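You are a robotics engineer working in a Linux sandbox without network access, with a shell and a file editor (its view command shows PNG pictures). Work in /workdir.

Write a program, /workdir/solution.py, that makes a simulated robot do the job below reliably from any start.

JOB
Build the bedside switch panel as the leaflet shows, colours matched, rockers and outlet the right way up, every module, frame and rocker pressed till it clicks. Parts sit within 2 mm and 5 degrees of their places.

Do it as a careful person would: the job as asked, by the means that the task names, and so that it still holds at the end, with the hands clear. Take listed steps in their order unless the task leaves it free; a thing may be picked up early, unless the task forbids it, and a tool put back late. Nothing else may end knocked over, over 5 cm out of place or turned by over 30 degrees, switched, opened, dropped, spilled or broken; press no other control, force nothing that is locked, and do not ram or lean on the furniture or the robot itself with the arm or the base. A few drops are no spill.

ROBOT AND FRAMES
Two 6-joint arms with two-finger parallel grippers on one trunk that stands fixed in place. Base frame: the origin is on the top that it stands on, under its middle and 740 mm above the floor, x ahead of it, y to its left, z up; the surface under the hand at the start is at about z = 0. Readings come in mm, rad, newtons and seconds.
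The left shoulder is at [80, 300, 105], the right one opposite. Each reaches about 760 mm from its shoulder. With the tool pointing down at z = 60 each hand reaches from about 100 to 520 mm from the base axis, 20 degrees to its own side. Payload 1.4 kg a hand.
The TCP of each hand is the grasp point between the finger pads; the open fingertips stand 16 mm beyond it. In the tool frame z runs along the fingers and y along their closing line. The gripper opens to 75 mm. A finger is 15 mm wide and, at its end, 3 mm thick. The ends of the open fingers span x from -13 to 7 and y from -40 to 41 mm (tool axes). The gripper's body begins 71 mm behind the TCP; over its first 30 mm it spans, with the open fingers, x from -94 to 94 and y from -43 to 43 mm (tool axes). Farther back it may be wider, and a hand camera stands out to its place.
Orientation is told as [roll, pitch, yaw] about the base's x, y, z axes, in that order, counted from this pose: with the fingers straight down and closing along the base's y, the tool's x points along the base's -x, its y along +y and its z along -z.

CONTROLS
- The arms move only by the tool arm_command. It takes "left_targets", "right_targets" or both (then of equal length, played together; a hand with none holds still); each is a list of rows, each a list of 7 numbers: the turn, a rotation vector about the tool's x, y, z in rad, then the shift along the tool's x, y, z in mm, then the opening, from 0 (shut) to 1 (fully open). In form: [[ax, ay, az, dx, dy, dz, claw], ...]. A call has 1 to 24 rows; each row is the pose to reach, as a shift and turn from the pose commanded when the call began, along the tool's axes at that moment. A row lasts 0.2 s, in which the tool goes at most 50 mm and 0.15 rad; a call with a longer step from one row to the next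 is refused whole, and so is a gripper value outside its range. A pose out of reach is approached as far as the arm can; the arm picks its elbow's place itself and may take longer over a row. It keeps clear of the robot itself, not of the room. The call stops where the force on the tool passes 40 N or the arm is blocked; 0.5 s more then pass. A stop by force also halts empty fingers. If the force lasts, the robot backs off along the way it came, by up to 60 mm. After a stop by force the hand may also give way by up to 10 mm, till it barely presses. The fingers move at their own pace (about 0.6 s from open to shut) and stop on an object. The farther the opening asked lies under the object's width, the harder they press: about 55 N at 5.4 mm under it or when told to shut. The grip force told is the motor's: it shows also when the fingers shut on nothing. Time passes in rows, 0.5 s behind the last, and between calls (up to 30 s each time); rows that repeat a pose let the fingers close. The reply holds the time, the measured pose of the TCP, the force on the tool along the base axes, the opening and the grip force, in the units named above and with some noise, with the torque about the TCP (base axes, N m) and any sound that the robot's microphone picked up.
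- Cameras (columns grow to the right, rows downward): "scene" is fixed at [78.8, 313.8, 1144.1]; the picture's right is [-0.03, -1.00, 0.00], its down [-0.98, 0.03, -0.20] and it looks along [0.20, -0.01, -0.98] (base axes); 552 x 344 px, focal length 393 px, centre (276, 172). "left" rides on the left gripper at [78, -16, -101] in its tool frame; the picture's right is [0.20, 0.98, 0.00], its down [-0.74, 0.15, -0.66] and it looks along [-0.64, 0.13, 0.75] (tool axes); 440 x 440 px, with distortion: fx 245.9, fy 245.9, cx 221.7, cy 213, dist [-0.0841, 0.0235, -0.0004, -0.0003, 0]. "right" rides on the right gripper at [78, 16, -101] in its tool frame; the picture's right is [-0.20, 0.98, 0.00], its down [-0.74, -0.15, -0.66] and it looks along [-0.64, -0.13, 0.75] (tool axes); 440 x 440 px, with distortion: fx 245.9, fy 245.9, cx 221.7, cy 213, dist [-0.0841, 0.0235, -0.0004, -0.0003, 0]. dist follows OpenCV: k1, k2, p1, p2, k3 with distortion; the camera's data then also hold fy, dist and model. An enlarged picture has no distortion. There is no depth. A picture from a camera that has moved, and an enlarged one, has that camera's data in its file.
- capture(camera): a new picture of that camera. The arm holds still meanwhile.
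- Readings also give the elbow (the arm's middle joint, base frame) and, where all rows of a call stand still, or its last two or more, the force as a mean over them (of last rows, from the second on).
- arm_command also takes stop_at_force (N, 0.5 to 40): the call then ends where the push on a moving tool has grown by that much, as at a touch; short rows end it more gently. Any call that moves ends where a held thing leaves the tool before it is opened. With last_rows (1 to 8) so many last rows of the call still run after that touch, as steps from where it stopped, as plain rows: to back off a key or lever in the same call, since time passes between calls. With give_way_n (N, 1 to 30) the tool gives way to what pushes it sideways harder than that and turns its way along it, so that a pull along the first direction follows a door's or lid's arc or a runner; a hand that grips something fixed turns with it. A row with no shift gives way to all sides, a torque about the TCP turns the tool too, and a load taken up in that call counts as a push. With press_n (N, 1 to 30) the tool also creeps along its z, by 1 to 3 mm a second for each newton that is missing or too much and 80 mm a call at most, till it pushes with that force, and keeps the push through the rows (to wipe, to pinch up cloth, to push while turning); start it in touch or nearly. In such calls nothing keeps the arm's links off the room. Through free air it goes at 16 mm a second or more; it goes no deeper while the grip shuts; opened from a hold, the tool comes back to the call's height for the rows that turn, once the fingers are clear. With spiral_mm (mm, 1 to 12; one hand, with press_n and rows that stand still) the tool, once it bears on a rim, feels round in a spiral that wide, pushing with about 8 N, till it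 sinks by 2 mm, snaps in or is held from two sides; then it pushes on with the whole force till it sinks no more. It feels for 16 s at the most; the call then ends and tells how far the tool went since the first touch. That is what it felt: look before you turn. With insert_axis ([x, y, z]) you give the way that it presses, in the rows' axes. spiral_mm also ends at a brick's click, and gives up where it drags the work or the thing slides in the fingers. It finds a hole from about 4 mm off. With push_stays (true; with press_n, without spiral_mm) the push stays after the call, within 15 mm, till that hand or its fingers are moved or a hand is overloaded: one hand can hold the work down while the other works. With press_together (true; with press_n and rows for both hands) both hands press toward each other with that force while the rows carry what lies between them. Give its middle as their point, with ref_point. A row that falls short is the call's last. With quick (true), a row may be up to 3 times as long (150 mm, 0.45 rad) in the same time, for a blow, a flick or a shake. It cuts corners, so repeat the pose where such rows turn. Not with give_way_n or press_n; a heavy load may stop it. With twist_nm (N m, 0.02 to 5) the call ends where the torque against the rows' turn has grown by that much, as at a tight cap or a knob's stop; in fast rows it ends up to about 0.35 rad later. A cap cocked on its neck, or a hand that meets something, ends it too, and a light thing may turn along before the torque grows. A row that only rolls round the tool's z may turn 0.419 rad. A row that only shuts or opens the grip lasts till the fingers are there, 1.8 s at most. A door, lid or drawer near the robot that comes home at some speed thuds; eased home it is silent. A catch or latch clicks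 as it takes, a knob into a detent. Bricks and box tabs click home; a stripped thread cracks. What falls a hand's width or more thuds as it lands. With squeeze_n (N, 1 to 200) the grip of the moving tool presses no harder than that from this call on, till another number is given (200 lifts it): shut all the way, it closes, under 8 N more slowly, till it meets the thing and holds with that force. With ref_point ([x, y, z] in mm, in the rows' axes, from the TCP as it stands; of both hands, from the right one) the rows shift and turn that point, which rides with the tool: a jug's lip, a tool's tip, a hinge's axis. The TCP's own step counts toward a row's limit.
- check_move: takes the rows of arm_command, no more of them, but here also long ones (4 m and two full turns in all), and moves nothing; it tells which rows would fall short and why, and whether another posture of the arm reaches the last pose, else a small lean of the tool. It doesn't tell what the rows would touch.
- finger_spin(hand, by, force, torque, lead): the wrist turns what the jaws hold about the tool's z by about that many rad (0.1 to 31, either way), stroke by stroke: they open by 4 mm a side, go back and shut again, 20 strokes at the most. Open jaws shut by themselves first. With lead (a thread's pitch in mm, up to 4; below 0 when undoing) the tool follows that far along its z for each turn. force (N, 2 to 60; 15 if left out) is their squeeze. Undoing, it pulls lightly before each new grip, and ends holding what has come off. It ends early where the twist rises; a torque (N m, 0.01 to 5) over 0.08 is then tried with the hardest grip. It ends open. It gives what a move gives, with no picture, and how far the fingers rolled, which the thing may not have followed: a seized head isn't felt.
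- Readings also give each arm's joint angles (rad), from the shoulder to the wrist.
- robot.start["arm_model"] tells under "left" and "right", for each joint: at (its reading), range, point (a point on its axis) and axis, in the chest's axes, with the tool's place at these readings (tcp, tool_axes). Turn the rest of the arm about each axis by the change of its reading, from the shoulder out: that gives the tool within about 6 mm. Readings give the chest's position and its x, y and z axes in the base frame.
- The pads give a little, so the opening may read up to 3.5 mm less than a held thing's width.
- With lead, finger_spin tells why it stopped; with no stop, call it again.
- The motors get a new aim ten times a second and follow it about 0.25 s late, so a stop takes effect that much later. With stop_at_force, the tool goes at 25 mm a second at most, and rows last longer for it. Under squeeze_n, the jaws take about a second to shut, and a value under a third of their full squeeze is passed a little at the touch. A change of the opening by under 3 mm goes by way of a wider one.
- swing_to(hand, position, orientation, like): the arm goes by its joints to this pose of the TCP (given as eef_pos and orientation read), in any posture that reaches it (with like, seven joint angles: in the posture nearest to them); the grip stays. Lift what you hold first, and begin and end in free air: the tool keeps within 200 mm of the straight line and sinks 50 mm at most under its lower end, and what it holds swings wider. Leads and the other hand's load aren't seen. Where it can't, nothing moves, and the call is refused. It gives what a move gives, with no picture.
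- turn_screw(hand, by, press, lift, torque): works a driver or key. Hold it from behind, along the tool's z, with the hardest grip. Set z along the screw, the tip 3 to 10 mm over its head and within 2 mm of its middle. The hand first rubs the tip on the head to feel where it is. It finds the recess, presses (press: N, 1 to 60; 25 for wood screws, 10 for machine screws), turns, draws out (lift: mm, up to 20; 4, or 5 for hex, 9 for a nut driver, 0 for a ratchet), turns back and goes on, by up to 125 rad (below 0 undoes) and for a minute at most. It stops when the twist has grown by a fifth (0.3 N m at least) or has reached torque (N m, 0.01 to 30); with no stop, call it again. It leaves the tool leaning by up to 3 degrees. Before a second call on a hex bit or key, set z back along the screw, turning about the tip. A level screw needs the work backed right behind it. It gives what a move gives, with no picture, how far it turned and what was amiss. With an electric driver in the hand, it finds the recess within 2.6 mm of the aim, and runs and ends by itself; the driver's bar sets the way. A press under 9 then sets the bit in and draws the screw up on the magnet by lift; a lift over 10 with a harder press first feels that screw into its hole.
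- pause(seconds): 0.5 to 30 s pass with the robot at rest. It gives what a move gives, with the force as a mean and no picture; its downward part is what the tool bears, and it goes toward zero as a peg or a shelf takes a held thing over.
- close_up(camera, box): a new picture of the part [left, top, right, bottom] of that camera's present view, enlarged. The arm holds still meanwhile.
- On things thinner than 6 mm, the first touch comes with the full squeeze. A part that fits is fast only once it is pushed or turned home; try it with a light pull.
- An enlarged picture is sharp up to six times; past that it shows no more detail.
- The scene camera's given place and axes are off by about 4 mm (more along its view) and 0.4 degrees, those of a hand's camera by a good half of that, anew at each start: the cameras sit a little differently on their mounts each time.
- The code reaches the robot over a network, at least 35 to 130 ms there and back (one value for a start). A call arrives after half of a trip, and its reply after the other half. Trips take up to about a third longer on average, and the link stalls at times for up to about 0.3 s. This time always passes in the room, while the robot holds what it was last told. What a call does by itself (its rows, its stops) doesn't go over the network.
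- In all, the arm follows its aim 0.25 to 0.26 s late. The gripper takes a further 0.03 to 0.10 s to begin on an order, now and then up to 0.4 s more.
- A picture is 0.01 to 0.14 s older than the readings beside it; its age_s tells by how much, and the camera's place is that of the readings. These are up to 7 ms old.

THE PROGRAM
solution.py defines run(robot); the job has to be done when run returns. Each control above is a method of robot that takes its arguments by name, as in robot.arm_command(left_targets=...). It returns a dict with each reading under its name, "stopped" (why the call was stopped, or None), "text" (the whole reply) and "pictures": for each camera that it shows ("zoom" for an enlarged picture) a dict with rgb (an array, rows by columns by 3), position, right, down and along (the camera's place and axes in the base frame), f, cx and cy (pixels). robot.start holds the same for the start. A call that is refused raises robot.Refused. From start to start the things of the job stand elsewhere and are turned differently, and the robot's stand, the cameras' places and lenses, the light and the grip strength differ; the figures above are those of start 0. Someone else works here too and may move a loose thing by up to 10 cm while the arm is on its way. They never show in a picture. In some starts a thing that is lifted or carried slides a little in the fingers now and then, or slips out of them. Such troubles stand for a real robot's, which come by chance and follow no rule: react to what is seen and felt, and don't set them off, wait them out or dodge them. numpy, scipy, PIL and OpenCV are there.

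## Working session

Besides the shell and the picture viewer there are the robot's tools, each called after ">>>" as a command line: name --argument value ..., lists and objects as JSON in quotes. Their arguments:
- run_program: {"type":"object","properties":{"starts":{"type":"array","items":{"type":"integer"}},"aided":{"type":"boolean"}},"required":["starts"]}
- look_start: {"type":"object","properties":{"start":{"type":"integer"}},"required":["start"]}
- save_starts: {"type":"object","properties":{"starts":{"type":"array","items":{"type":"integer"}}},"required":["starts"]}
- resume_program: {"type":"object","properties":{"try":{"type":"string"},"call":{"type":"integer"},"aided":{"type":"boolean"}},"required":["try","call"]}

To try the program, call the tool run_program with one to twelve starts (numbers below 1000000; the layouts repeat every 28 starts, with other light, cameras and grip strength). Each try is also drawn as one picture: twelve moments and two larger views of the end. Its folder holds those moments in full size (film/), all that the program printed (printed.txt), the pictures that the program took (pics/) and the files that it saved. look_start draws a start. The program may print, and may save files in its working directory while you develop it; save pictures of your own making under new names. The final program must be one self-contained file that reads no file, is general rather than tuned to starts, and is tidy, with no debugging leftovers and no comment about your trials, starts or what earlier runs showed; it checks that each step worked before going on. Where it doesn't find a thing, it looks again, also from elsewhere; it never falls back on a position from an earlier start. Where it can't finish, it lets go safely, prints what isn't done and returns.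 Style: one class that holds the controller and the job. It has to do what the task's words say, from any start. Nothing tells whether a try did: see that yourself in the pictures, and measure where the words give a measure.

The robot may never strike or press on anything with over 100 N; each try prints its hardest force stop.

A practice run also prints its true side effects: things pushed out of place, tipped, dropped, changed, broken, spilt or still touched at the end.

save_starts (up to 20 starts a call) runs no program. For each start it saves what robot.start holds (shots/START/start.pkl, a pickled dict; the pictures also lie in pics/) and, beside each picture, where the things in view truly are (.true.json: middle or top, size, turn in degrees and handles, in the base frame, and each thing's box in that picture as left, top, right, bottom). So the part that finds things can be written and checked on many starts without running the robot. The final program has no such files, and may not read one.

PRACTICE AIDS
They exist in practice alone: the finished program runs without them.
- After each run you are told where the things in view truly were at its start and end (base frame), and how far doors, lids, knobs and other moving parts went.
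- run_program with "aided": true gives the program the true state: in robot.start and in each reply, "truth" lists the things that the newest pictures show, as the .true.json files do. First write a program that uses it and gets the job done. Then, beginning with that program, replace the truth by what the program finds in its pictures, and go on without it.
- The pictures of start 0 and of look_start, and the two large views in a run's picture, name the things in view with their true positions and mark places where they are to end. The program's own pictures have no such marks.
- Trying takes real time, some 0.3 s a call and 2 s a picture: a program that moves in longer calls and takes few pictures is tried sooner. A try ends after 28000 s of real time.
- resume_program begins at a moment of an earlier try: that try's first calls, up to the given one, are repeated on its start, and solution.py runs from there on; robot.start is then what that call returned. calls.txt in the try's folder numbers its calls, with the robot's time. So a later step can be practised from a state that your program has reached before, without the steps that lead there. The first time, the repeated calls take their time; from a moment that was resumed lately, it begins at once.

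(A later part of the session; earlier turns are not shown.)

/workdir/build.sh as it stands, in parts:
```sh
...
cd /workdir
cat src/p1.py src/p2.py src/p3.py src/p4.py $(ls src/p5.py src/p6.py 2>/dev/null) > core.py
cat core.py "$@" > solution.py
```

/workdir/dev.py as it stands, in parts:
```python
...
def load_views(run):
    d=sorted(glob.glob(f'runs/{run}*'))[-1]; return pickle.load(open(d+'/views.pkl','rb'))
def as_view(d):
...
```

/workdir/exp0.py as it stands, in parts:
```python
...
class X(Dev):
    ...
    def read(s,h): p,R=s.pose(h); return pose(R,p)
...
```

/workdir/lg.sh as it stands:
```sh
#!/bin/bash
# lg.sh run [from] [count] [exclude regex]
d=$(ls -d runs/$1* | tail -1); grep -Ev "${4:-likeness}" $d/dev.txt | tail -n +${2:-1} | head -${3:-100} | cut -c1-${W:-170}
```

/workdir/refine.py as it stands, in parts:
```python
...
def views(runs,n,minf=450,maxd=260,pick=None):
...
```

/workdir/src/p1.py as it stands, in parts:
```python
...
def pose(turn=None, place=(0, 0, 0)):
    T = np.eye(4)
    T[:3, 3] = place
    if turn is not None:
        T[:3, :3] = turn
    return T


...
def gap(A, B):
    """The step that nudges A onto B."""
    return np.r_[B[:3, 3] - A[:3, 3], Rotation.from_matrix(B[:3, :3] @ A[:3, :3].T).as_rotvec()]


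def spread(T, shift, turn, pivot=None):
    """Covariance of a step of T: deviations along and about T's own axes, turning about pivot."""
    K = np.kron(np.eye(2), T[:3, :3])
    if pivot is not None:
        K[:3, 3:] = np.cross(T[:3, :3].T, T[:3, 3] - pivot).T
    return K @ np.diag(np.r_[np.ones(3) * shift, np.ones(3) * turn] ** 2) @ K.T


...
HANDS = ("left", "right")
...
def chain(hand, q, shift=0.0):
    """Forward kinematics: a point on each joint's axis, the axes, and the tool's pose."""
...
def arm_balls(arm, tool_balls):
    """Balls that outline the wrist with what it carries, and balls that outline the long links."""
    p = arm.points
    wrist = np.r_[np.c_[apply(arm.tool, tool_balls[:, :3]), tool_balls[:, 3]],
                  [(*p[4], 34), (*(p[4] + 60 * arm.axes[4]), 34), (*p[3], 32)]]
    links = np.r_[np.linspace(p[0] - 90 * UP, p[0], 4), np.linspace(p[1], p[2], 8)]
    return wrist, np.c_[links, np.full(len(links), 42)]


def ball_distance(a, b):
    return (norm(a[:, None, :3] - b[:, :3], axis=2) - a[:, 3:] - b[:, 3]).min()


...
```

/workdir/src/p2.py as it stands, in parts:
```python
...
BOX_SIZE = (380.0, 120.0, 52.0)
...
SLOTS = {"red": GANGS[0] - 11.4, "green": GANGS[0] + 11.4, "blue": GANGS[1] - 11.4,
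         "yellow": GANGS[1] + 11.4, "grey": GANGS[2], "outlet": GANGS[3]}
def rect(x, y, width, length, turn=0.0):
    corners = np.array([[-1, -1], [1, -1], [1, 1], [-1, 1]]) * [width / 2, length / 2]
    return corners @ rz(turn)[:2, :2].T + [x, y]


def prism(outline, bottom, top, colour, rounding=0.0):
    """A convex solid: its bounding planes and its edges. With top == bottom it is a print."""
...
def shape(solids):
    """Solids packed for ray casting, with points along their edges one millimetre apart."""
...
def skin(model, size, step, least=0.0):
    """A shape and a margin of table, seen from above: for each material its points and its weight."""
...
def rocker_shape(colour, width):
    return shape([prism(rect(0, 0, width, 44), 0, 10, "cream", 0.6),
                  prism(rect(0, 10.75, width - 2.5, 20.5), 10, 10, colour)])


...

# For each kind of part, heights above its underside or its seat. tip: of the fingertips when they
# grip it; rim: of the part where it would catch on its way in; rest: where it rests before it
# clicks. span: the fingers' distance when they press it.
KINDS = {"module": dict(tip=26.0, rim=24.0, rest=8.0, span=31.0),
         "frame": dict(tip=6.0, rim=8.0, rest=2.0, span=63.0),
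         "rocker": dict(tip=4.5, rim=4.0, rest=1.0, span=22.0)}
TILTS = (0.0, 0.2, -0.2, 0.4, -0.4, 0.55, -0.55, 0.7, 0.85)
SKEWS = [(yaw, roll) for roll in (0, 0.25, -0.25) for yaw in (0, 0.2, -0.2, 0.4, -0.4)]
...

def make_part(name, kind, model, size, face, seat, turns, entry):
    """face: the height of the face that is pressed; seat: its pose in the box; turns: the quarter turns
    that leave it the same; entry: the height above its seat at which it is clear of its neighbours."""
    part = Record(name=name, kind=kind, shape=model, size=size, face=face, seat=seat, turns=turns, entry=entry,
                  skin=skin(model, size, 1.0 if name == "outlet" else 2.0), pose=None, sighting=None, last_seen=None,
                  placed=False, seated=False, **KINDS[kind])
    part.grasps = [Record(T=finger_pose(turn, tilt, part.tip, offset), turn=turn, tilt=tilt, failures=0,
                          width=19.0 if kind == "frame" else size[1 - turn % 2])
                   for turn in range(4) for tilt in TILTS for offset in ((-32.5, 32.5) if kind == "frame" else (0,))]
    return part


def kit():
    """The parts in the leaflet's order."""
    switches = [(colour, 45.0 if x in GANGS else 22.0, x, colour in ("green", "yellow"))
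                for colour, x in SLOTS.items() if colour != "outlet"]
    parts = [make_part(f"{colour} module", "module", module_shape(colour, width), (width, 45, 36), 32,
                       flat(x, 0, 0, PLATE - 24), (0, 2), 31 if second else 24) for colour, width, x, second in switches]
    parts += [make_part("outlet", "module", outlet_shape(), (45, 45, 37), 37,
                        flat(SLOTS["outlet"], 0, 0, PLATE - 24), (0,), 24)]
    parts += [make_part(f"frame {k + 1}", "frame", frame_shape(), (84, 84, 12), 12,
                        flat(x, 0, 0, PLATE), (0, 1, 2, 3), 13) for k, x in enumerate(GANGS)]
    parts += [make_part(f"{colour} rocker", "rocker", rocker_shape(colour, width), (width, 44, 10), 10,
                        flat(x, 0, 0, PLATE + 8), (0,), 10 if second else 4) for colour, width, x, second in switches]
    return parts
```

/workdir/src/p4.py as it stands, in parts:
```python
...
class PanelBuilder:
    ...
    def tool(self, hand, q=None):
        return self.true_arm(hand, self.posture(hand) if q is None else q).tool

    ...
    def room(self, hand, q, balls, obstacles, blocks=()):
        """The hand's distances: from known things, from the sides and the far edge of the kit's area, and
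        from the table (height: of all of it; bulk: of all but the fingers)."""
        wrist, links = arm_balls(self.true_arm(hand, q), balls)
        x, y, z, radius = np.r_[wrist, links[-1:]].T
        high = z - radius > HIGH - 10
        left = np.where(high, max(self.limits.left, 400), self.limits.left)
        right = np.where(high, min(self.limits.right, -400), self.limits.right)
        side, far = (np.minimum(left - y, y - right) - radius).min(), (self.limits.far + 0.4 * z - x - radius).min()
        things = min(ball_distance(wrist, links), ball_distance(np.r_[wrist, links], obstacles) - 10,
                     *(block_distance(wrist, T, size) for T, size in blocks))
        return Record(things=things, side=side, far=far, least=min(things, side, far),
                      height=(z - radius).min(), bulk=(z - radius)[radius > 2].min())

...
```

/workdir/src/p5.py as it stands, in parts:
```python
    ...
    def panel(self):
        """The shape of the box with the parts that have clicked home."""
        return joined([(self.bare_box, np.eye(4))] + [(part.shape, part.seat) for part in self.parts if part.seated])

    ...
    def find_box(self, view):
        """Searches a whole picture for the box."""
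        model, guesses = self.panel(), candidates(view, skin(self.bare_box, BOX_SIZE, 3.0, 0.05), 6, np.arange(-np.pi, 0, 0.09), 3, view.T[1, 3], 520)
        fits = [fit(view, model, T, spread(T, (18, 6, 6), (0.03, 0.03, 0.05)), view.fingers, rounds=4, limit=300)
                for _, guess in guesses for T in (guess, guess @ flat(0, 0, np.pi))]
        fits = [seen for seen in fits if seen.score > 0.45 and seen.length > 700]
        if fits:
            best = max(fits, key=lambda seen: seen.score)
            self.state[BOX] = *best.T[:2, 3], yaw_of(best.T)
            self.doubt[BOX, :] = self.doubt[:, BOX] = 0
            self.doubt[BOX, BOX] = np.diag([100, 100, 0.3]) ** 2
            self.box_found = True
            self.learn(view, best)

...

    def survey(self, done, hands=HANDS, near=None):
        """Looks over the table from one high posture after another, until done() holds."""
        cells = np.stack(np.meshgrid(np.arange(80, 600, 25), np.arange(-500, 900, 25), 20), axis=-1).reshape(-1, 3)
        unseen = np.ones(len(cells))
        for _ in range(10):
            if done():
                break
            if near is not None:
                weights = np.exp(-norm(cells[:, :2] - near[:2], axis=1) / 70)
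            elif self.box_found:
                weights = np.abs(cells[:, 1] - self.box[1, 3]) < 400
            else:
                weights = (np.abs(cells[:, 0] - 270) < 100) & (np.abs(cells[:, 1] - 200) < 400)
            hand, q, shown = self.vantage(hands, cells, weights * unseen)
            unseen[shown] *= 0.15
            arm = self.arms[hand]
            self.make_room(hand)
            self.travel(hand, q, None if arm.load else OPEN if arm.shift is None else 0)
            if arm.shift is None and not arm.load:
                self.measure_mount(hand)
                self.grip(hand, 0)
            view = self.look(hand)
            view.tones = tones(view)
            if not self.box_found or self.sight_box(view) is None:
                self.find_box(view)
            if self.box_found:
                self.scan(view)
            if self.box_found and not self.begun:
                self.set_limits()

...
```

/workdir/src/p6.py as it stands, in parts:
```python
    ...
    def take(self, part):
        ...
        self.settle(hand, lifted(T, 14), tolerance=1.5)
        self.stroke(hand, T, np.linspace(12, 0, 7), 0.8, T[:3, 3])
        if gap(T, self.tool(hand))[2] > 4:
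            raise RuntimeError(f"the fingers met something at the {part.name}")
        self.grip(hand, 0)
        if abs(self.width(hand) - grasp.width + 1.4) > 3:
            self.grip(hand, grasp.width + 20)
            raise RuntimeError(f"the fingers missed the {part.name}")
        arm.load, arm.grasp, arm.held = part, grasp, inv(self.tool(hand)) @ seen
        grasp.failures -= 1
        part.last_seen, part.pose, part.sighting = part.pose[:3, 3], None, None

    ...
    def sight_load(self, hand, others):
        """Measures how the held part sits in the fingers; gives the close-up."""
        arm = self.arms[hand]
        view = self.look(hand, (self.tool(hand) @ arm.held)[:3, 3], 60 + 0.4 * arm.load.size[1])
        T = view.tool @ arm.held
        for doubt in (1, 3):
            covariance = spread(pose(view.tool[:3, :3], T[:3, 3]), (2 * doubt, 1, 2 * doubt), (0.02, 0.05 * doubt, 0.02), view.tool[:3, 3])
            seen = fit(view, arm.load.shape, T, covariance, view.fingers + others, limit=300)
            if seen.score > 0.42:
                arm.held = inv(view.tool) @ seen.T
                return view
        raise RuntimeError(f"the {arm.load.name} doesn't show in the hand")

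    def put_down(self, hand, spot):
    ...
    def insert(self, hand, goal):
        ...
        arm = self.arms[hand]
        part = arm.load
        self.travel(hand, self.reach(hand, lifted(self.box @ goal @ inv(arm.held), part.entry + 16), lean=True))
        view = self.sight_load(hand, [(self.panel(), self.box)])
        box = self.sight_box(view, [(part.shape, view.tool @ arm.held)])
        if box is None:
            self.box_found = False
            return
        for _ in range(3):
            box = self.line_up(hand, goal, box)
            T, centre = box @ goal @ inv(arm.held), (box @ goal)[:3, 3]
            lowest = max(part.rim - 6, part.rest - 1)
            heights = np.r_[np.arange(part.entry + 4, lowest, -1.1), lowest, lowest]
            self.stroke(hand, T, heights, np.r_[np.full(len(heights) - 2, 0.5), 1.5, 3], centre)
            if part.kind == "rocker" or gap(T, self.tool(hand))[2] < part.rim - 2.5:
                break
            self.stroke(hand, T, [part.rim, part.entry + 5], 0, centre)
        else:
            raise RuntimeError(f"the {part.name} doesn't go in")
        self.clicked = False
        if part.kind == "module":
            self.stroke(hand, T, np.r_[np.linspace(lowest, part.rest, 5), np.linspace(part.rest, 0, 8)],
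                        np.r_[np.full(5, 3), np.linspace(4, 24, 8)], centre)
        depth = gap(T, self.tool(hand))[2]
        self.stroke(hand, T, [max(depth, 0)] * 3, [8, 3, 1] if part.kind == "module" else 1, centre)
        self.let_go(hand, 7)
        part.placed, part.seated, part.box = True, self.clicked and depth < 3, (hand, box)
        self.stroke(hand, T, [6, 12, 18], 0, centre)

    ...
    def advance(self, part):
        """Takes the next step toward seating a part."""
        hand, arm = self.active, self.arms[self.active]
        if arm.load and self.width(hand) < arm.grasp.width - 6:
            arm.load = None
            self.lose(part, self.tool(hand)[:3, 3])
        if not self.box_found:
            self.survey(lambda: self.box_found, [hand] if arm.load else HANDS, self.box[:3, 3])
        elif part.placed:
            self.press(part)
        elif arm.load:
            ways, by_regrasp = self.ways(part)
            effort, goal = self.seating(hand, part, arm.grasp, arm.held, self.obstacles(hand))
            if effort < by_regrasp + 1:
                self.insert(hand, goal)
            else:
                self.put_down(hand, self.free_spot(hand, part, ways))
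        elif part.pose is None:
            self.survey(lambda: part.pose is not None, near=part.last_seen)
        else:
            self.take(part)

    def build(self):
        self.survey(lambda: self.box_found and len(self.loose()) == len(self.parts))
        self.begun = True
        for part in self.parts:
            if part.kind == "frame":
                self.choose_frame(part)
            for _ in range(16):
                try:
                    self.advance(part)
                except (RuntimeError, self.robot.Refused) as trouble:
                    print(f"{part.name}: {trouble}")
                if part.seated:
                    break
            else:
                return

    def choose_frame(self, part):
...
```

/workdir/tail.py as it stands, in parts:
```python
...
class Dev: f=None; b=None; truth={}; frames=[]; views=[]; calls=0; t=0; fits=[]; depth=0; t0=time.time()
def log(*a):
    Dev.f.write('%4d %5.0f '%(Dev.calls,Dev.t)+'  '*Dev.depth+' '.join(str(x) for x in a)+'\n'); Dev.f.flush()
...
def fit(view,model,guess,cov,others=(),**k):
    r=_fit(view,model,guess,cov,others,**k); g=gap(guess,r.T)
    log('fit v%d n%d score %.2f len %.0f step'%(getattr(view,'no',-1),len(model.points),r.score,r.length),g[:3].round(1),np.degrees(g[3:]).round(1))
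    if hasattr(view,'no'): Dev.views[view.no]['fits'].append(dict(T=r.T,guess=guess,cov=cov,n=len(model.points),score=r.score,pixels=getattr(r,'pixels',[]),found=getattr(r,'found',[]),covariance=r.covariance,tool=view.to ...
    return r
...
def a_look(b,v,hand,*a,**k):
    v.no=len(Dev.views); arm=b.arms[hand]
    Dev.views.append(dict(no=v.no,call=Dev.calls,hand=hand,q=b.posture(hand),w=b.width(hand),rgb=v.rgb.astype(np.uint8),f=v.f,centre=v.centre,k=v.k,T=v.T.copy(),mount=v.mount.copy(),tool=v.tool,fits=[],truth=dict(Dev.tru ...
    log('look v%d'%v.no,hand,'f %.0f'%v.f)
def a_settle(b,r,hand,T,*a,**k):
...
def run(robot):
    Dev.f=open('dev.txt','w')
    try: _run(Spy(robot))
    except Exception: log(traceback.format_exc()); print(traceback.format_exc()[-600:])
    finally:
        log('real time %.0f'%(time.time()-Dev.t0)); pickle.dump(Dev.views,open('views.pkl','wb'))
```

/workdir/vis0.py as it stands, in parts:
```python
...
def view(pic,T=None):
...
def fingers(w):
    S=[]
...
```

```bash
cd /workdir && python3 - <<'E'
import re
def sub(f,a,b):
    s=open(f).read(); assert s.count(a)==1,(f,a,s.count(a)); open(f,'w').write(s.replace(a,b))
sub('src/p1.py','''    return wrist, np.c_[links, np.full(len(links), 42)]''','''    return wrist, np.c_[links, [42] * 4 + [62] + [42] * 7]''')
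sub('src/p4.py','''        things = min(ball_distance(wrist, links), ball_distance(np.r_[wrist, links], obstacles) - 10,
''','''        things = min(ball_distance(*arm_balls(chain(hand, q), balls)), ball_distance(wrist, links) + 5,
                     ball_distance(np.r_[wrist, links], obstacles) - 10,
''')
sub('src/p2.py','''    return shape([prism(rect(0, 0, width, 44), 0, 10, "cream", 0.6),
                  prism(rect(0, 10.75, width - 2.5, 20.5), 10, 10, colour)])''','''    return shape([prism(rect(0, 0, width, 44), 0, 9.7, "cream", 0.6),
                  prism(rect(0, 10, width - 2.5, 21.5), 9.7, 9.7, colour)])''')
sub('src/p2.py','''# For each kind of part, heights above its underside or its seat. tip: of the fingertips when they
# grip it; rim: of the part where it would catch on its way in; rest: where it rests before it
# clicks. span: the fingers' distance when they press it.
KINDS = {"module": dict(tip=26.0, rim=24.0, rest=8.0, span=31.0),
         "frame": dict(tip=6.0, rim=8.0, rest=2.0, span=63.0),
         "rocker": dict(tip=4.5, rim=4.0, rest=1.0, span=22.0)}
''','''# tip: the fingertips' height over a part's underside when they grip it; span: their distance when they press it.
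KINDS = {"module": dict(tip=26.0, span=31.0), "frame": dict(tip=6.0, span=63.0), "rocker": dict(tip=4.5, span=22.0)}
''')
sub('src/p2.py','''def make_part(name, kind, model, size, face, seat, turns, entry):
    """face: the height of the face that is pressed; seat: its pose in the box; turns: the quarter turns
    that leave it the same; entry: the height above its seat at which it is clear of its neighbours."""
    part = Record(name=name, kind=kind, shape=model, size=size, face=face, seat=seat, turns=turns, entry=entry,
''','''def make_part(name, kind, model, size, face, seat, turns, heights):
    """face: the height of the face that is pressed; seat: its pose in the box; turns: the quarter turns
    that leave it the same; heights: those above its seat at which it is clear of its neighbours, at
    which it would catch on a rim, and at which it comes to rest in the fingers."""
    entry, rim, rest = heights
    part = Record(name=name, kind=kind, shape=model, size=size, face=face, seat=seat, turns=turns, entry=entry, rim=rim, rest=rest,
''')
sub('src/p2.py','(0, 2), 31 if second else 24)','(0, 2), (31 if second else 24, 24, 8))')
sub('src/p2.py','PLATE - 24), (0,), 24)]','PLATE - 24), (0,), (24, 24, 8))]')
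sub('src/p2.py','(0, 1, 2, 3), 13) for','(0, 1, 2, 3), (13, 13, 7) if x == SLOTS["outlet"] else (13, 8, 2)) for')
sub('src/p2.py','(0,), 10 if second else 4)','(0,), (10, 9, 0) if second else (4, 5, 0))')
sub('src/p6.py','''        arm.load, arm.grasp, arm.held = part, grasp, inv(self.tool(hand)) @ seen
''','''        arm.load, arm.grasp = part, grasp
        arm.held = arm.taken = inv(self.tool(hand)) @ seen
''')
sub('src/p6.py','''        T = view.tool @ arm.held
        for doubt in (1, 3):
            covariance = spread(pose(view.tool[:3, :3], T[:3, 3]), (2 * doubt, 1, 2 * doubt), (0.02, 0.05 * doubt, 0.02), view.tool[:3, 3])
            seen = fit(view, arm.load.shape, T, covariance, view.fingers + others, limit=300)
            if seen.score > 0.42:
                arm.held = inv(view.tool) @ seen.T
                return view
        raise RuntimeError(f"the {arm.load.name} doesn't show in the hand")
''','''        T = view.tool @ arm.taken
        axes = pose(view.tool[:3, :3], T[:3, 3])
        seen, slid = (fit(view, arm.load.shape, T, spread(axes, (shift, 1, shift), (0.015, turn, 0.015), view.tool[:3, 3]),
                          view.fingers + others, limit=300) for shift, turn in ((1.5, 0.02), (6, 0.15)))
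        if slid.score > max(seen.score + 0.06, 0.35):
            seen, arm.taken = slid, inv(view.tool) @ slid.T
        if seen.score < 0.3:
            raise RuntimeError(f"the {arm.load.name} doesn't show in the hand")
        arm.held = inv(view.tool) @ seen.T
        return view
''')
sub('src/p6.py','''        for _ in range(3):
            box = self.line_up''','''        self.clicked = False
        for _ in range(3):
            box = self.line_up''')
sub('src/p6.py','''if part.kind == "rocker" or gap(T''','''if self.clicked or gap(T''')
sub('src/p6.py','''go in")
        self.clicked = False
''','''go in")
''')
sub('src/p6.py','''            for _ in range(16):
                try:
                    self.advance(part)
                except (RuntimeError, self.robot.Refused) as trouble:
                    print(f"{part.name}: {trouble}")
                if part.seated:
                    break
            else:
                return
''','''            troubles = 0
            for _ in range(12):
                try:
                    self.advance(part)
                except (RuntimeError, self.robot.Refused) as trouble:
                    print(f"{part.name}: {trouble}"[:130])
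                    troubles += 1
                if part.seated or troubles > 2:
                    break
            if not part.seated:
                return
''')
sub('src/p6.py','''            self.survey(lambda: part.pose is not None, near=part.last_seen)
''','''            self.survey(lambda: part.pose is not None, near=part.last_seen, tries=3)
            if part.pose is None:
                raise RuntimeError("not found")
''')
sub('src/p5.py','hands=HANDS, near=None):','hands=HANDS, near=None, tries=10):')
sub('src/p5.py','''        for _ in range(10):
            if done''','''        for _ in range(tries):
            if done''')
sub('src/p5.py','skin(self.bare_box, BOX_SIZE','skin(self.panel(), BOX_SIZE')
# dev tail: views to disk
sub('tail.py',"    log('look v%d'%v.no,hand,'f %.0f'%v.f)","    d=Dev.views[-1]; cv2.imwrite('view%03d.png'%v.no,d.pop('rgb')[...,::-1])\n    log('look v%d'%v.no,hand,'f %.0f'%v.f)")
sub('tail.py',"log('real time %.0f'%(time.time()-Dev.t0))","log('real time %.0f cpu %.0f'%(time.time()-Dev.t0,time.process_time()))")
sub('dev.py',"return pickle.load(open(d+'/views.pkl','rb'))","V=pickle.load(open(d+'/views.pkl','rb'))\n    for v in V:\n        if 'rgb' not in v: v['rgb']=cv2.imread(d+'/view%03d.png'%v['no'])[...,::-1]\n    return V")
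E
./build.sh tail.py; export OMP_NUM_THREADS=1; (python3 t4.py 0 1 2 3 4 5 6 7 8 9 10 11 12 13 > /tmp/a.txt &  python3 t4.py 14 15 16 17 18 19 20 21 22 23 24 25 26 27 > /tmp/b.txt; wait); cat /tmp/a.txt /tmp/b.txt; ls runs/020_start30 | head -20; du -sh runs; df -h /workdir | tail -1
```

```text
0 300 grm:L7>L oum:L2 rer:L2 blr:L-4>L grr:R-4>L | clear [21. 20. 90.] 17s
1 300 grm:L7>L blm:L6(6) rer:L6 | clear [ 8. 33. 72.] 14s
2 300 grm:L7>L blm:L-2 oum:L6 rer:R-2>L | clear [53. 19. 92.] 17s
3 400 grm:L7>L oum:L6>L rer:L>L grr:L>L blr:R>L grr:L>L | clear [37. 14. 50.] 21s
4 300 grm:L-2>L blm:L4 blr:R>L grr:L7>L | clear [39. 29. 67.] 16s
5 300 grm:L8s2>L yem:L-2s4 rer:L>L blr:L-4 grr:L2 | clear [16. 21. 73.] 15s
6 100 blm:L-4 oum:L>L rer:R-2>L grr:L>L blr:R>L yer:R4 | clear [43. 24. 72.] 16s
7 300 grm:L8>L blm:L4 yem:L2 grm:L2 oum:Ls2 rer:L-4 grr:L-2 blr:R>L grr:L6 | clear [13. 22. 86.] 16s
8 0 grm:Ls2 yem:L-4>L oum:L2 rer:R4 grr:R>L grr:R6 | clear [22. 39. 91.] 14s
9 300 grm:L-4s2(6) blm:L7>L yem:L2 rer:L-4>L grr:L>L grr:L4 | clear [28. 46. 93.] 16s
10 100 grm:L4 yem:L-2>L rer:R4>L blr:R-2>L yer:Ls2 | clear [46. 34. 83.] 15s
11 300 rem:L-4 blm:L-2 oum:L6>L rer:L-2s2 grr:L-2 | clear [29. 22. 56.] 14s
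12 100 grm:L4 yem:L-2s2 oum:L2 rer:R>L blr:R>L yer:R>L grr:R2 | clear [34. 26. 74.] 13s
13 100 rem:L-2 grm:L-2 blm:Ls2 yem:L-4>L oum:L-4 rer:R>L grr:L4 yer:R4 grr:R7>L | clear [24.  5. 59.] 19s
14 50 rem:L-4s4(8) grm:L-2>L oum:L2 frf:L2 rer:R-2>L yer:R>L grr:R2 | clear [33. 19. 75.] 17s
15 300 grm:L6>L blm:L2 yem:L-2 yer:R-2>L | clear [32. 52. 85.] 15s
16 300 grm:L6>L blm:L2 oum:L6 grr:L2 | clear [32. 25. 31.] 14s
17 0 yem:Ls2 oum:L-2>R frf:L2 rer:R>L grr:R4 blr:R>L yer:R>L | clear [33. 24. 87.] 17s
18 300 grm:L7>L yem:L4 oum:L-2 rer:R>L grr:L-4 blr:R>L grr:L7>L | clear [52. 20. 67.] 17s
19 0 blm:L7>L yem:L4 grm:L2 oum:L>R rer:R-4>L blr:R>L yer:R>L grr:R6(10) | clear [23. 36. 95.] 18s
20 100 grm:L-2 blm:L6(30) oum:L2 rer:R>L blr:L-2 yer:R2s2 grr:R6 | clear [ 89. -29.  50.] 12s
21 300 grm:L6>L blm:L2 rer:L-4 blr:L-4 grr:L2 | clear [20. 25. 79.] 14s
22 0 rem:Ls2 grm:L7>L yem:L-6s3>L oum:L2>R rer:R4 grr:R-2>L blr:R-4>L yer:R>L | clear [ 6. 10. 74.] 21s
23 300 grm:L7>L blm:L2 yem:L2 oum:L-4>L rer:L-2 blr:L-4 grr:L7>L | clear [50. 33. 84.] 19s
24 300 grm:L7s2>L yem:L2 oum:L6 rer:R-2>L grr:L-2 yer:Ls2 grr:L2 | clear [25.  6. 70.] 14s
25 300 grm:L7>L blm:L4 yem:L2 oum:L4 rer:L-2s4 blr:L2 grr:L-4 | clear [ 26.  23. 111.] 13s
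26 100 grm:L6s2(17) yem:L>L oum:Ls4 rer:R>L grr:Ls4 yer:L2 grr:R-2>R | clear [ 20. -20.  90.] 17s
27 0 grm:L6>L yem:L-2>L grm:L2 oum:L>R rer:R>L grr:R-4>L blr:R2 yer:R2 | clear [57.  6. 70.] 18s
calls.txt
dev.txt
film
film.png
pics
printed.txt
solution.py
views.pkl
639M	runs
/dev/vda        252G  2.2G   80G   3% /
```

>>> run_program --starts '[32,33,35,36,41,46,48,54]' --aided true

```text
start 32: the program ran to its end; ended at 1316 s after 429 calls; force stops 0; side effects: none; picture: runs/022_start32/film.png
truly, at the start (base frame, mm): switch box middle [287.0, 304.0, 26.0], turned -90.0 degrees; red switch module middle [288.0, 566.0, 18.0], turned -1.0 degrees; do-not-disturb rocker middle [446.0, 58.0, 5.0], turned -109.0 degrees; green switch module middle [349.0, 661.0, 18.0], turned 51.0 degrees; make-up-room rocker middle [155.0, 99.0, 5.0], turned 40.0 degrees; blue switch module middle [481.0, 594.0, 18.0], turned -172.0 degrees; bed lamp rocker middle [180.0, -46.0, 5.0], turned -104.0 degrees; yellow switch module middle [87.0, 539.0, 18.0], turned 61.0 degrees; desk lamp rocker middle [374.0, 22.0, 5.0], turned 171.0 degrees; grey switch module middle [347.0, 582.0, 18.0], turned -95.0 degrees; master rocker middle [515.0, 31.0, 5.0], turned -110.0 degrees; outlet module middle [201.0, 590.0, 18.0], turned -67.0 degrees; cover frame middle [437.0, 482.0, 6.0], turned -90.0 degrees; cover frame middle [440.0, 365.0, 6.0], turned -98.0 degrees; cover frame middle [445.0, 254.0, 6.0], turned -94.0 degrees; cover frame middle [457.0, 142.0, 6.0], turned -86.0 degrees
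truly, at the end (base frame, mm): switch box middle [287.0, 304.0, 26.0], turned -90.0 degrees; do-not-disturb rocker middle [286.0, 445.0, 65.0], turned -90.0 degrees; make-up-room rocker middle [286.0, 422.0, 65.0], turned -90.0 degrees; bed lamp rocker middle [287.0, 359.0, 65.0], turned -90.0 degrees; desk lamp rocker middle [287.0, 336.0, 65.0], turned -90.0 degrees; grey switch module middle [287.0, 261.0, 46.0], turned 90.0 degrees; master rocker middle [287.0, 261.0, 65.0], turned -90.0 degrees; outlet module middle [288.0, 175.0, 46.0], turned -90.0 degrees; cover frame middle [287.0, 433.0, 58.0], turned 0.0 degrees; cover frame middle [287.0, 347.0, 58.0], turned 90.0 degrees; cover frame middle [287.0, 261.0, 58.0], turned -90.0 degrees; cover frame middle [288.0, 175.0, 58.0], turned -90.0 degrees; shampoo bottle middle [252.0, -195.0, 65.0], turned -90.0 degrees; conditioner bottle middle [332.0, -195.0, 65.0], turned -90.0 degrees; white pump head middle [251.0, -270.0, 9.0], turned -90.0 degrees; green pump head middle [331.0, -270.0, 9.0], turned -90.0 degrees
The panel is built.

start 33: the program ran to its end; ended at 1310 s after 434 calls; force stops 0; side effects: none; picture: runs/022_start33/film.png
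truly, at the start (base frame, mm): switch box middle [278.0, 326.0, 26.0], turned -89.0 degrees; red switch module middle [217.0, 582.0, 18.0], turned 53.0 degrees; do-not-disturb rocker middle [344.0, -33.0, 5.0], turned -79.0 degrees; green switch module middle [580.0, 633.0, 18.0], turned 74.0 degrees; make-up-room rocker middle [148.0, 75.0, 5.0], turned 15.0 degrees; blue switch module middle [447.0, 587.0, 18.0], turned 133.0 degrees; bed lamp rocker middle [207.0, -53.0, 5.0], turned -123.0 degrees; yellow switch module middle [225.0, 684.0, 18.0], turned 111.0 degrees; desk lamp rocker middle [276.0, 18.0, 5.0], turned -127.0 degrees; grey switch module middle [371.0, 595.0, 18.0], turned -74.0 degrees; master rocker middle [477.0, 14.0, 5.0], turned -83.0 degrees; outlet module middle [329.0, 671.0, 18.0], turned -107.0 degrees; cover frame middle [427.0, 481.0, 6.0], turned -83.0 degrees; cover frame middle [437.0, 368.0, 6.0], turned -90.0 degrees; cover frame middle [431.0, 250.0, 6.0], turned 20.0 degrees; cover frame middle [476.0, 122.0, 6.0], turned -97.0 degrees
truly, at the end (base frame, mm): switch box middle [278.0, 326.0, 26.0], turned -89.0 degrees; make-up-room rocker middle [275.0, 443.0, 65.0], turned -88.0 degrees; bed lamp rocker middle [277.0, 380.0, 65.0], turned -88.0 degrees; desk lamp rocker middle [277.0, 357.0, 65.0], turned -89.0 degrees; grey switch module middle [279.0, 283.0, 46.0], turned 91.0 degrees; master rocker middle [279.0, 283.0, 65.0], turned -89.0 degrees; outlet module middle [282.0, 197.0, 46.0], turned -89.0 degrees; cover frame middle [277.0, 369.0, 58.0], turned -179.0 degrees; cover frame middle [279.0, 283.0, 58.0], turned -88.0 degrees; cover frame middle [282.0, 197.0, 58.0], turned 91.0 degrees; shampoo bottle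 middle [252.0, -195.0, 65.0], turned -90.0 degrees; conditioner bottle middle [332.0, -195.0, 65.0], turned -90.0 degrees; white pump head middle [251.0, -270.0, 9.0], turned -90.0 degrees; green pump head middle [331.0, -270.0, 9.0], turned -90.0 degrees; body wash bottle middle [412.0, -195.0, 65.0], turned -90.0 degrees; dispenser stand middle [322.0, -450.0, 66.0], turned -90.0 degrees
yellow module: the fingers missed the yellow module
outlet: the left arm stopped: stopped in row 5 (left hand): the arm was blocked; the commanded pose is now the measured one
The panel is built.

start 35: the program ran to its end; ended at 185 s after 67 calls; force stops 0; side effects: none; picture: runs/022_start35/film.png
truly, at the start (base frame, mm): switch box middle [278.0, 320.0, 26.0], turned -88.0 degrees; red switch module middle [260.0, 591.0, 18.0], turned -112.0 degrees; do-not-disturb rocker middle [399.0, -28.0, 5.0], turned 61.0 degrees; green switch module middle [547.0, 676.0, 18.0], turned 88.0 degrees; make-up-room rocker middle [153.0, 140.0, 5.0], turned -86.0 degrees; blue switch module middle [479.0, 569.0, 18.0], turned 77.0 degrees; bed lamp rocker middle [322.0, -29.0, 5.0], turned -86.0 degrees; yellow switch module middle [145.0, 605.0, 18.0], turned -106.0 degrees; desk lamp rocker middle [375.0, 97.0, 5.0], turned -86.0 degrees; grey switch module middle [412.0, 580.0, 18.0], turned -85.0 degrees; master rocker middle [496.0, 44.0, 5.0], turned 9.0 degrees; outlet module middle [340.0, 662.0, 18.0], turned 165.0 degrees; cover frame middle [465.0, 487.0, 6.0], turned -103.0 degrees; cover frame middle [432.0, 363.0, 6.0], turned 173.0 degrees; cover frame middle [461.0, 250.0, 6.0], turned -90.0 degrees; cover frame middle [459.0, 146.0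, 6.0], turned -1.0 degrees
truly, at the end (base frame, mm): switch box middle [278.0, 320.0, 26.0], turned -88.0 degrees; do-not-disturb rocker middle [399.0, -28.0, 5.0], turned 61.0 degrees; green switch module middle [547.0, 676.0, 18.0], turned 88.0 degrees; make-up-room rocker middle [153.0, 140.0, 5.0], turned -86.0 degrees; blue switch module middle [479.0, 569.0, 18.0], turned 77.0 degrees; bed lamp rocker middle [322.0, -29.0, 5.0], turned -86.0 degrees; yellow switch module middle [145.0, 605.0, 18.0], turned -106.0 degrees; desk lamp rocker middle [375.0, 97.0, 5.0], turned -86.0 degrees; master rocker middle [496.0, 44.0, 5.0], turned 9.0 degrees; outlet module middle [340.0, 662.0, 18.0], turned 165.0 degrees; cover frame middle [465.0, 487.0, 6.0], turned -103.0 degrees; cover frame middle [432.0, 363.0, 6.0], turned 173.0 degrees; cover frame middle [461.0, 250.0, 6.0], turned -90.0 degrees; cover frame middle [459.0, 146.0, 6.0], turned -1.0 degrees; shampoo bottle middle [252.0, -195.0, 65.0], turned -90.0 degrees; conditioner bottle middle [332.0, -195.0, 65.0], turned -90.0 degrees
green module: the fingers met something at the green module
green module: the left arm stopped: stopped in row 3 (left hand): the arm was blocked; the commanded pose is now the measured one
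green module: the left arm stopped: stopped in row 15 (left hand): the arm was blocked; the commanded pose is now the measured one
sh
    self.travel(self.active, PARKED)
    ~~~~~~~~~~~^^^^^^^^^^^^^^^^^^^^^
  File "solution.py", line 1347, in g
    try: r=f(self,*a,**k)
           ~^^^^^^^^^^^^^
  File "solution.py", line 800, in travel
    self.move(hand, self.route(hand, self.posture(hand), goal, balls), opening)
    ~~~~~~~~~^^^^^^^^^^^^^^^^^^^^^^^^^^^^^^^^^^^^^^^^^^^^^^^^^^^^^^^^^^^^^^^^^^
  File "solution.py", line 694, in move
    raise RuntimeError(f"the {hand} arm stopped: {trouble}")
RuntimeError: the left arm stopped: stopped in row 2 (left hand): the arm was blocked; the commanded pose is now the measured one

start 36: the program ran to its end; ended at 1327 s after 446 calls; force stops 0; side effects: none; picture: runs/022_start36/film.png
truly, at the start (base frame, mm): switch box middle [286.0, 13.0, 26.0], turned -91.0 degrees; red switch module middle [159.0, 169.0, 18.0], turned 8.0 degrees; do-not-disturb rocker middle [447.0, -261.0, 5.0], turned 79.0 degrees; green switch module middle [420.0, 378.0, 18.0], turned -173.0 degrees; make-up-room rocker middle [87.0, -79.0, 5.0], turned 128.0 degrees; blue switch module middle [461.0, 271.0, 18.0], turned -93.0 degrees; yellow switch module middle [178.0, 258.0, 18.0], turned -69.0 degrees; desk lamp rocker middle [237.0, -271.0, 5.0], turned -82.0 degrees; grey switch module middle [341.0, 256.0, 18.0], turned -145.0 degrees; master rocker middle [431.0, -325.0, 5.0], turned 81.0 degrees; outlet module middle [316.0, 371.0, 18.0], turned -115.0 degrees; cover frame middle [437.0, 187.0, 6.0], turned -83.0 degrees; cover frame middle [458.0, 72.0, 6.0], turned 175.0 degrees; cover frame middle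 [455.0, -34.0, 6.0], turned -85.0 degrees; cover frame middle [457.0, -187.0, 6.0], turned -2.0 degrees; drip grid middle [322.0, -423.0, 13.0], turned 0.0 degrees
truly, at the end (base frame, mm): switch box middle [286.0, 13.0, 26.0], turned -91.0 degrees; red switch module middle [289.0, 153.0, 46.0], turned -92.0 degrees; do-not-disturb rocker middle [289.0, 153.0, 65.0], turned -91.0 degrees; green switch module middle [289.0, 130.0, 46.0], turned 89.0 degrees; make-up-room rocker middle [289.0, 130.0, 65.0], turned -91.0 degrees; blue switch module middle [287.0, 67.0, 46.0], turned 89.0 degrees; bed lamp rocker middle [287.0, 67.0, 66.0], turned -90.0 degrees; yellow switch module middle [287.0, 44.0, 46.0], turned -91.0 degrees; desk lamp rocker middle [287.0, 44.0, 65.0], turned -92.0 degrees; grey switch module middle [285.0, -30.0, 46.0], turned 88.0 degrees; master rocker middle [285.0, -30.0, 65.0], turned -90.0 degrees; outlet module middle [283.0, -116.0, 46.0], turned -91.0 degrees; cover frame middle [289.0, 142.0, 58.0], turned 179.0 degrees; cover frame middle [287.0, 56.0, 58.0], turned 179.0 degrees; cover frame middle [285.0, -30.0, 59.0], turned -91.0 degrees; cover frame middle [283.0, -116.0, 58.0], turned -1.0 degrees
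The panel is built.

start 41: the program ran to its end; ended at 322 s after 111 calls; force stops 0; side effects: module bed is still touched; picture: runs/022_start41/film.png
truly, at the start (base frame, mm): switch box middle [285.0, 119.0, 26.0], turned -92.0 degrees; red switch module middle [235.0, 358.0, 18.0], turned 33.0 degrees; do-not-disturb rocker middle [381.0, -266.0, 5.0], turned 113.0 degrees; green switch module middle [441.0, 461.0, 18.0], turned -73.0 degrees; make-up-room rocker middle [297.0, -189.0, 5.0], turned -53.0 degrees; blue switch module middle [455.0, 363.0, 18.0], turned 62.0 degrees; bed lamp rocker middle [250.0, -127.0, 5.0], turned 100.0 degrees; yellow switch module middle [66.0, 477.0, 18.0], turned 128.0 degrees; desk lamp rocker middle [355.0, -153.0, 5.0], turned -166.0 degrees; grey switch module middle [355.0, 402.0, 18.0], turned -83.0 degrees; master rocker middle [554.0, -148.0, 5.0], turned 111.0 degrees; outlet module middle [285.0, 473.0, 18.0], turned 81.0 degrees; cover frame middle [425.0, 279.0, 6.0], turned -98.0 degrees; cover frame middle [437.0, 168.0, 6.0], turned -90.0 degrees; cover frame middle [440.0, 53.0, 6.0], turned 116.0 degrees; cover frame middle [437.0, -62.0, 6.0], turned -90.0 degrees
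truly, at the end (base frame, mm): switch box middle [285.0, 119.0, 26.0], turned -92.0 degrees; red switch module middle [289.0, 259.0, 46.0], turned -92.0 degrees; do-not-disturb rocker middle [381.0, -266.0, 5.0], turned 113.0 degrees; green switch module middle [288.0, 236.0, 46.0], turned 88.0 degrees; make-up-room rocker middle [297.0, -189.0, 5.0], turned -53.0 degrees; blue switch module middle [257.0, 302.0, 214.0], turned 165.0 degrees; bed lamp rocker middle [250.0, -127.0, 5.0], turned 100.0 degrees; desk lamp rocker middle [355.0, -153.0, 5.0], turned -166.0 degrees; grey switch module middle [355.0, 402.0, 18.0], turned -83.0 degrees; master rocker middle [554.0, -148.0, 5.0], turned 111.0 degrees; outlet module middle [285.0, 473.0, 18.0], turned 81.0 degrees; cover frame middle [425.0, 279.0, 6.0], turned -98.0 degrees; cover frame middle [437.0, 168.0, 6.0], turned -90.0 degrees; cover frame middle [440.0, 53.0, 6.0], turned 116.0 degrees; cover frame middle [437.0, -62.0, 6.0], turned -90.0 degrees; shampoo bottle middle [252.0, -395.0, 65.0], turned -90.0 degrees
blue module: the blue module doesn't show in the hand
blue module: the blue module doesn't show in the hand
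blue module: the blue module doesn't show in the hand
Not done: blue module, yellow module, grey module, outlet, frame 1, frame 2, frame 3, frame 4, red rocker, green rocker, blue rocker, yellow rocker, grey rocker

start 46: the program ran to its end; ended at 1229 s after 410 calls; force stops 0; side effects: none; picture: runs/022_start46/film.png
truly, at the start (base frame, mm): switch box middle [279.0, 302.0, 26.0], turned -89.0 degrees; red switch module middle [160.0, 494.0, 18.0], turned 88.0 degrees; do-not-disturb rocker middle [442.0, -26.0, 5.0], turned -35.0 degrees; green switch module middle [457.0, 654.0, 18.0], turned -121.0 degrees; make-up-room rocker middle [127.0, 164.0, 5.0], turned -93.0 degrees; blue switch module middle [364.0, 570.0, 18.0], turned 98.0 degrees; bed lamp rocker middle [232.0, -55.0, 5.0], turned 101.0 degrees; yellow switch module middle [148.0, 619.0, 18.0], turned -64.0 degrees; desk lamp rocker middle [318.0, 25.0, 5.0], turned 100.0 degrees; grey switch module middle [237.0, 587.0, 18.0], turned 91.0 degrees; master rocker middle [553.0, 37.0, 5.0], turned -65.0 degrees; outlet module middle [321.0, 649.0, 18.0], turned 128.0 degrees; cover frame middle [452.0, 474.0, 6.0], turned -101.0 degrees; cover frame middle [434.0, 356.0, 6.0], turned -93.0 degrees; cover frame middle [418.0, 245.0, 6.0], turned -80.0 degrees; cover frame middle [424.0, 123.0, 6.0], turned -81.0 degrees
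truly, at the end (base frame, mm): switch box middle [279.0, 302.0, 26.0], turned -89.0 degrees; do-not-disturb rocker middle [278.0, 442.0, 65.0], turned -90.0 degrees; green switch module middle [278.0, 420.0, 46.0], turned 91.0 degrees; make-up-room rocker middle [278.0, 420.0, 65.0], turned -89.0 degrees; bed lamp rocker middle [278.0, 357.0, 65.0], turned -90.0 degrees; desk lamp rocker middle [279.0, 334.0, 65.0], turned -90.0 degrees; grey switch module middle [280.0, 259.0, 46.0], turned 91.0 degrees; master rocker middle [280.0, 259.0, 65.0], turned -90.0 degrees; outlet module middle [281.0, 173.0, 46.0], turned -89.0 degrees; cover frame middle [278.0, 431.0, 58.0], turned 90.0 degrees; cover frame middle [279.0, 345.0, 58.0], turned -89.0 degrees; cover frame middle [280.0, 259.0, 58.0], turned -180.0 degrees; cover frame middle [281.0, 173.0, 58.0], turned -179.0 degrees; shampoo bottle middle [252.0, -195.0, 65.0], turned -90.0 degrees; conditioner bottle middle [332.0, -195.0, 65.0], turned -90.0 degrees; white pump head middle [251.0, -270.0, 9.0], turned -90.0 degrees
The panel is built.

start 48: the program ran to its end; ended at 1034 s after 354 calls; force stops 0; side effects: none; picture: runs/022_start48/film.png
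truly, at the start (base frame, mm): switch box middle [270.0, 93.0, 26.0], turned -93.0 degrees; red switch module middle [240.0, 329.0, 18.0], turned -115.0 degrees; do-not-disturb rocker middle [373.0, -268.0, 5.0], turned -149.0 degrees; green switch module middle [291.0, 389.0, 18.0], turned -78.0 degrees; make-up-room rocker middle [123.0, -5.0, 5.0], turned 77.0 degrees; blue switch module middle [575.0, 361.0, 18.0], turned 0.0 degrees; bed lamp rocker middle [85.0, -177.0, 5.0], turned -163.0 degrees; desk lamp rocker middle [283.0, -178.0, 5.0], turned -31.0 degrees; grey switch module middle [354.0, 348.0, 18.0], turned -94.0 degrees; master rocker middle [477.0, -178.0, 5.0], turned -91.0 degrees; outlet module middle [430.0, 411.0, 18.0], turned -119.0 degrees; cover frame middle [437.0, 282.0, 6.0], turned -90.0 degrees; cover frame middle [436.0, 180.0, 6.0], turned -90.0 degrees; cover frame middle [430.0, 61.0, 6.0], turned -101.0 degrees; cover frame middle [412.0, -63.0, 6.0], turned -92.0 degrees; body wash bottle middle [412.0, -395.0, 65.0], turned -90.0 degrees
truly, at the end (base frame, mm): switch box middle [270.0, 93.0, 26.0], turned -93.0 degrees; red switch module middle [277.0, 233.0, 46.0], turned 87.0 degrees; do-not-disturb rocker middle [277.0, 233.0, 65.0], turned -93.0 degrees; green switch module middle [276.0, 210.0, 46.0], turned 87.0 degrees; make-up-room rocker middle [276.0, 210.0, 65.0], turned -93.0 degrees; blue switch module middle [273.0, 147.0, 46.0], turned -93.0 degrees; bed lamp rocker middle [85.0, -177.0, 5.0], turned -163.0 degrees; yellow switch module middle [272.0, 124.0, 46.0], turned -93.0 degrees; desk lamp rocker middle [283.0, -178.0, 5.0], turned -31.0 degrees; grey switch module middle [268.0, 50.0, 46.0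], turned 87.0 degrees; master rocker middle [477.0, -178.0, 5.0], turned -91.0 degrees; outlet module middle [264.0, -36.0, 46.0], turned -93.0 degrees; cover frame middle [277.0, 222.0, 58.0], turned -92.0 degrees; cover frame middle [273.0, 136.0, 58.0], turned 87.0 degrees; cover frame middle [268.0, 50.0, 58.0], turned 87.0 degrees; cover frame middle [264.0, -36.0, 58.0], turned -3.0 degrees
blue rocker: the left arm stopped: left hand out of reach, approached as far as the arm can
blue rocker: the left arm stopped: left hand out of reach, approached as far as the arm can
blue rocker: the left arm stopped: left hand out of reach, approached as far as the arm can
Not done: blue rocker, yellow rocker, grey rocker

start 54: the program ran to its end; ended at 1075 s after 363 calls; force stops 0; side effects: rocker mur is still touched; picture: runs/022_start54/film.png
truly, at the start (base frame, mm): switch box middle [275.0, 103.0, 26.0], turned -92.0 degrees; red switch module middle [245.0, 337.0, 18.0], turned -72.0 degrees; do-not-disturb rocker middle [328.0, -221.0, 5.0], turned -173.0 degrees; green switch module middle [557.0, 350.0, 18.0], turned 166.0 degrees; make-up-room rocker middle [98.0, -25.0, 5.0], turned 4.0 degrees; blue switch module middle [450.0, 377.0, 18.0], turned -114.0 degrees; bed lamp rocker middle [103.0, -162.0, 5.0], turned 24.0 degrees; yellow switch module middle [202.0, 448.0, 18.0], turned -123.0 degrees; grey switch module middle [277.0, 400.0, 18.0], turned -105.0 degrees; master rocker middle [396.0, -227.0, 5.0], turned 16.0 degrees; outlet module middle [303.0, 482.0, 18.0], turned -81.0 degrees; cover frame middle [472.0, 289.0, 6.0], turned -162.0 degrees; cover frame middle [411.0, 160.0, 6.0], turned -6.0 degrees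; cover frame middle [437.0, 39.0, 6.0], turned -87.0 degrees; cover frame middle [434.0, -77.0, 6.0], turned -76.0 degrees; body wash bottle middle [412.0, -395.0, 65.0], turned -90.0 degrees
truly, at the end (base frame, mm): switch box middle [275.0, 103.0, 26.0], turned -92.0 degrees; do-not-disturb rocker middle [279.0, 244.0, 65.0], turned -92.0 degrees; green switch module middle [278.0, 221.0, 46.0], turned 88.0 degrees; make-up-room rocker middle [253.0, 297.0, 229.0], turned -24.0 degrees; blue switch module middle [276.0, 158.0, 46.0], turned 88.0 degrees; bed lamp rocker middle [103.0, -162.0, 5.0], turned 24.0 degrees; yellow switch module middle [275.0, 135.0, 46.0], turned 88.0 degrees; desk lamp rocker middle [245.0, -142.0, 5.0], turned 24.0 degrees; grey switch module middle [273.0, 60.0, 46.0], turned 88.0 degrees; master rocker middle [396.0, -227.0, 5.0], turned 16.0 degrees; outlet module middle [271.0, -25.0, 46.0], turned -92.0 degrees; cover frame middle [279.0, 232.0, 58.0], turned 178.0 degrees; cover frame middle [276.0, 146.0, 58.0], turned -92.0 degrees; cover frame middle [273.0, 60.0, 58.0], turned 178.0 degrees; cover frame middle [271.0, -25.0, 58.0], turned -2.0 degrees; shampoo bottle middle [252.0, -395.0, 65.0], turned -90.0 degrees
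green rocker: the fingers missed the green rocker
green rocker: not found
green rocker: not found
Not done: green rocker, blue rocker, yellow rocker, grey rocker
```

```bash
cd /workdir; awk 'NR%8==1' /tmp/mon.txt | head -20; tail -qn1 runs/022*/dev.txt; grep -h "left the tool" runs/022*/dev.txt | cut -c1-150; grep -n "take green module" runs/022_start35/dev.txt | head -2; W=200 ./lg.sh 022_start35 $(grep -Ev likeness runs/022_start35/dev.txt | grep -n "take green module" | head -1 | cut -d: -f1) 40
```

```text
bash: line 79: setsid: command not found
 429  1316 real time 1610 cpu 115
 434  1310 real time 1644 cpu 109
  67   185 real time 269 cpu 43
 446  1327 real time 1632 cpu 105
 111   322 real time 463 cpu 56
 410  1229 real time 1523 cpu 108
 354  1034 real time 1302 cpu 94
 363  1075 real time 1381 cpu 106
388:  56   155 take green module
404:  62   177 take green module
  56   155 take green module
  56   155   way left turn 3 tilt 0.85 effort 14.2
  58   163   travelled left [ 0.77  1.02 -0.89 -0.78 -0.57 -0.63] [538. 674.  72.]
  59   163   look v25 left f 476
  59   163   fit v25 n712 score 0.54 len 375 step [ 0.2  2.3 -1.8] [ 0.   0.4 -0.3]
  59   163   recognise green module 1.16 (545 677 -2 88deg) err -2.0 0.5 -0.1deg foot 0 tilt 0
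  59   163   note green module 1.16 (540 676 0 88deg) err -6.8 -0.0 -0.1deg foot 0 tilt 0
  60   169   ! arm_command {'the left forearm leant on something, up to 14 N': ''}
  61   174   ! arm_command {'the left forearm leant on something, up to 12 N': ''}
  61   174   settled miss [ 2.4 -4.9  2.8] [ 0.1  0.1 -0.5]
  62   177   ! arm_command {'the left forearm leant on something, up to 14 N': ''}
  62   177   stroke to h 0.0 F 0.8: at [ 4.4 -1.   8.8] [ 1.  -0.8 -0.3] force [-1.9, -3.4, 0.5] w 41.9
  62   177   raised RuntimeError('the fingers met something at the green module')
  62   177 take green module
  62   177   way left turn 3 tilt 0.85 effort 14.8
  63   178   ! arm_command {'stopped': 'stopped in row 3 (left hand): the arm was blocked; the commanded pose is now the measured one', 'the left forearm leant on something, up to 10 N': '', 'stops so
  63   178   raised RuntimeError('the left arm stopped: stopped in row 3 (left hand): the arm was blocked; the commanded pose is now the measured one')
  63   178 take green module
  63   178   way left turn 3 tilt 0.85 effort 16.3
  63   178   resync left
  64   179     ! swing_to {'stops so far': 1}
  65   183   ! arm_command {'stopped': 'stopped in row 15 (left hand): the arm was blocked; the commanded pose is now the measured one', 'the left forearm leant on something, up to 38 N': '', 'stops s
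  65   183   raised RuntimeError('the left arm stopped: stopped in row 15 (left hand): the arm was blocked; the commanded pose is now the measured one')
  65   183 finish
  65   183   resync left
  66   184     ! swing_to {'the left forearm leant on something, up to 5 N': '', 'stops so far': 2}
  67   185   ! arm_command {'stopped': 'stopped in row 2 (left hand): the arm was blocked; the commanded pose is now the measured one', 'the left forearm leant on something, up to 10 N': '', 'stops so
  67   185   raised RuntimeError('the left arm stopped: stopped in row 2 (left hand): the arm was blocked; the commanded pose is now the measured one')
  67   185 Traceback (most recent call last):
  File "solution.py", line 1379, in run
    try: _run(Spy(robot))
         ~~~~^^^^^^^^^^^^
  File "solution.py", line 1293, in run
    builder.finish()
    ~~~~~~~~~~~~~~^^
  File "solution.py", line 1347, in g
    try: r=f(self,*a,**k)
           ~^^^^^^^^^^^^^
  File "solution.py", line 1282, in finish
    self.travel(self.active, PARKED)
```

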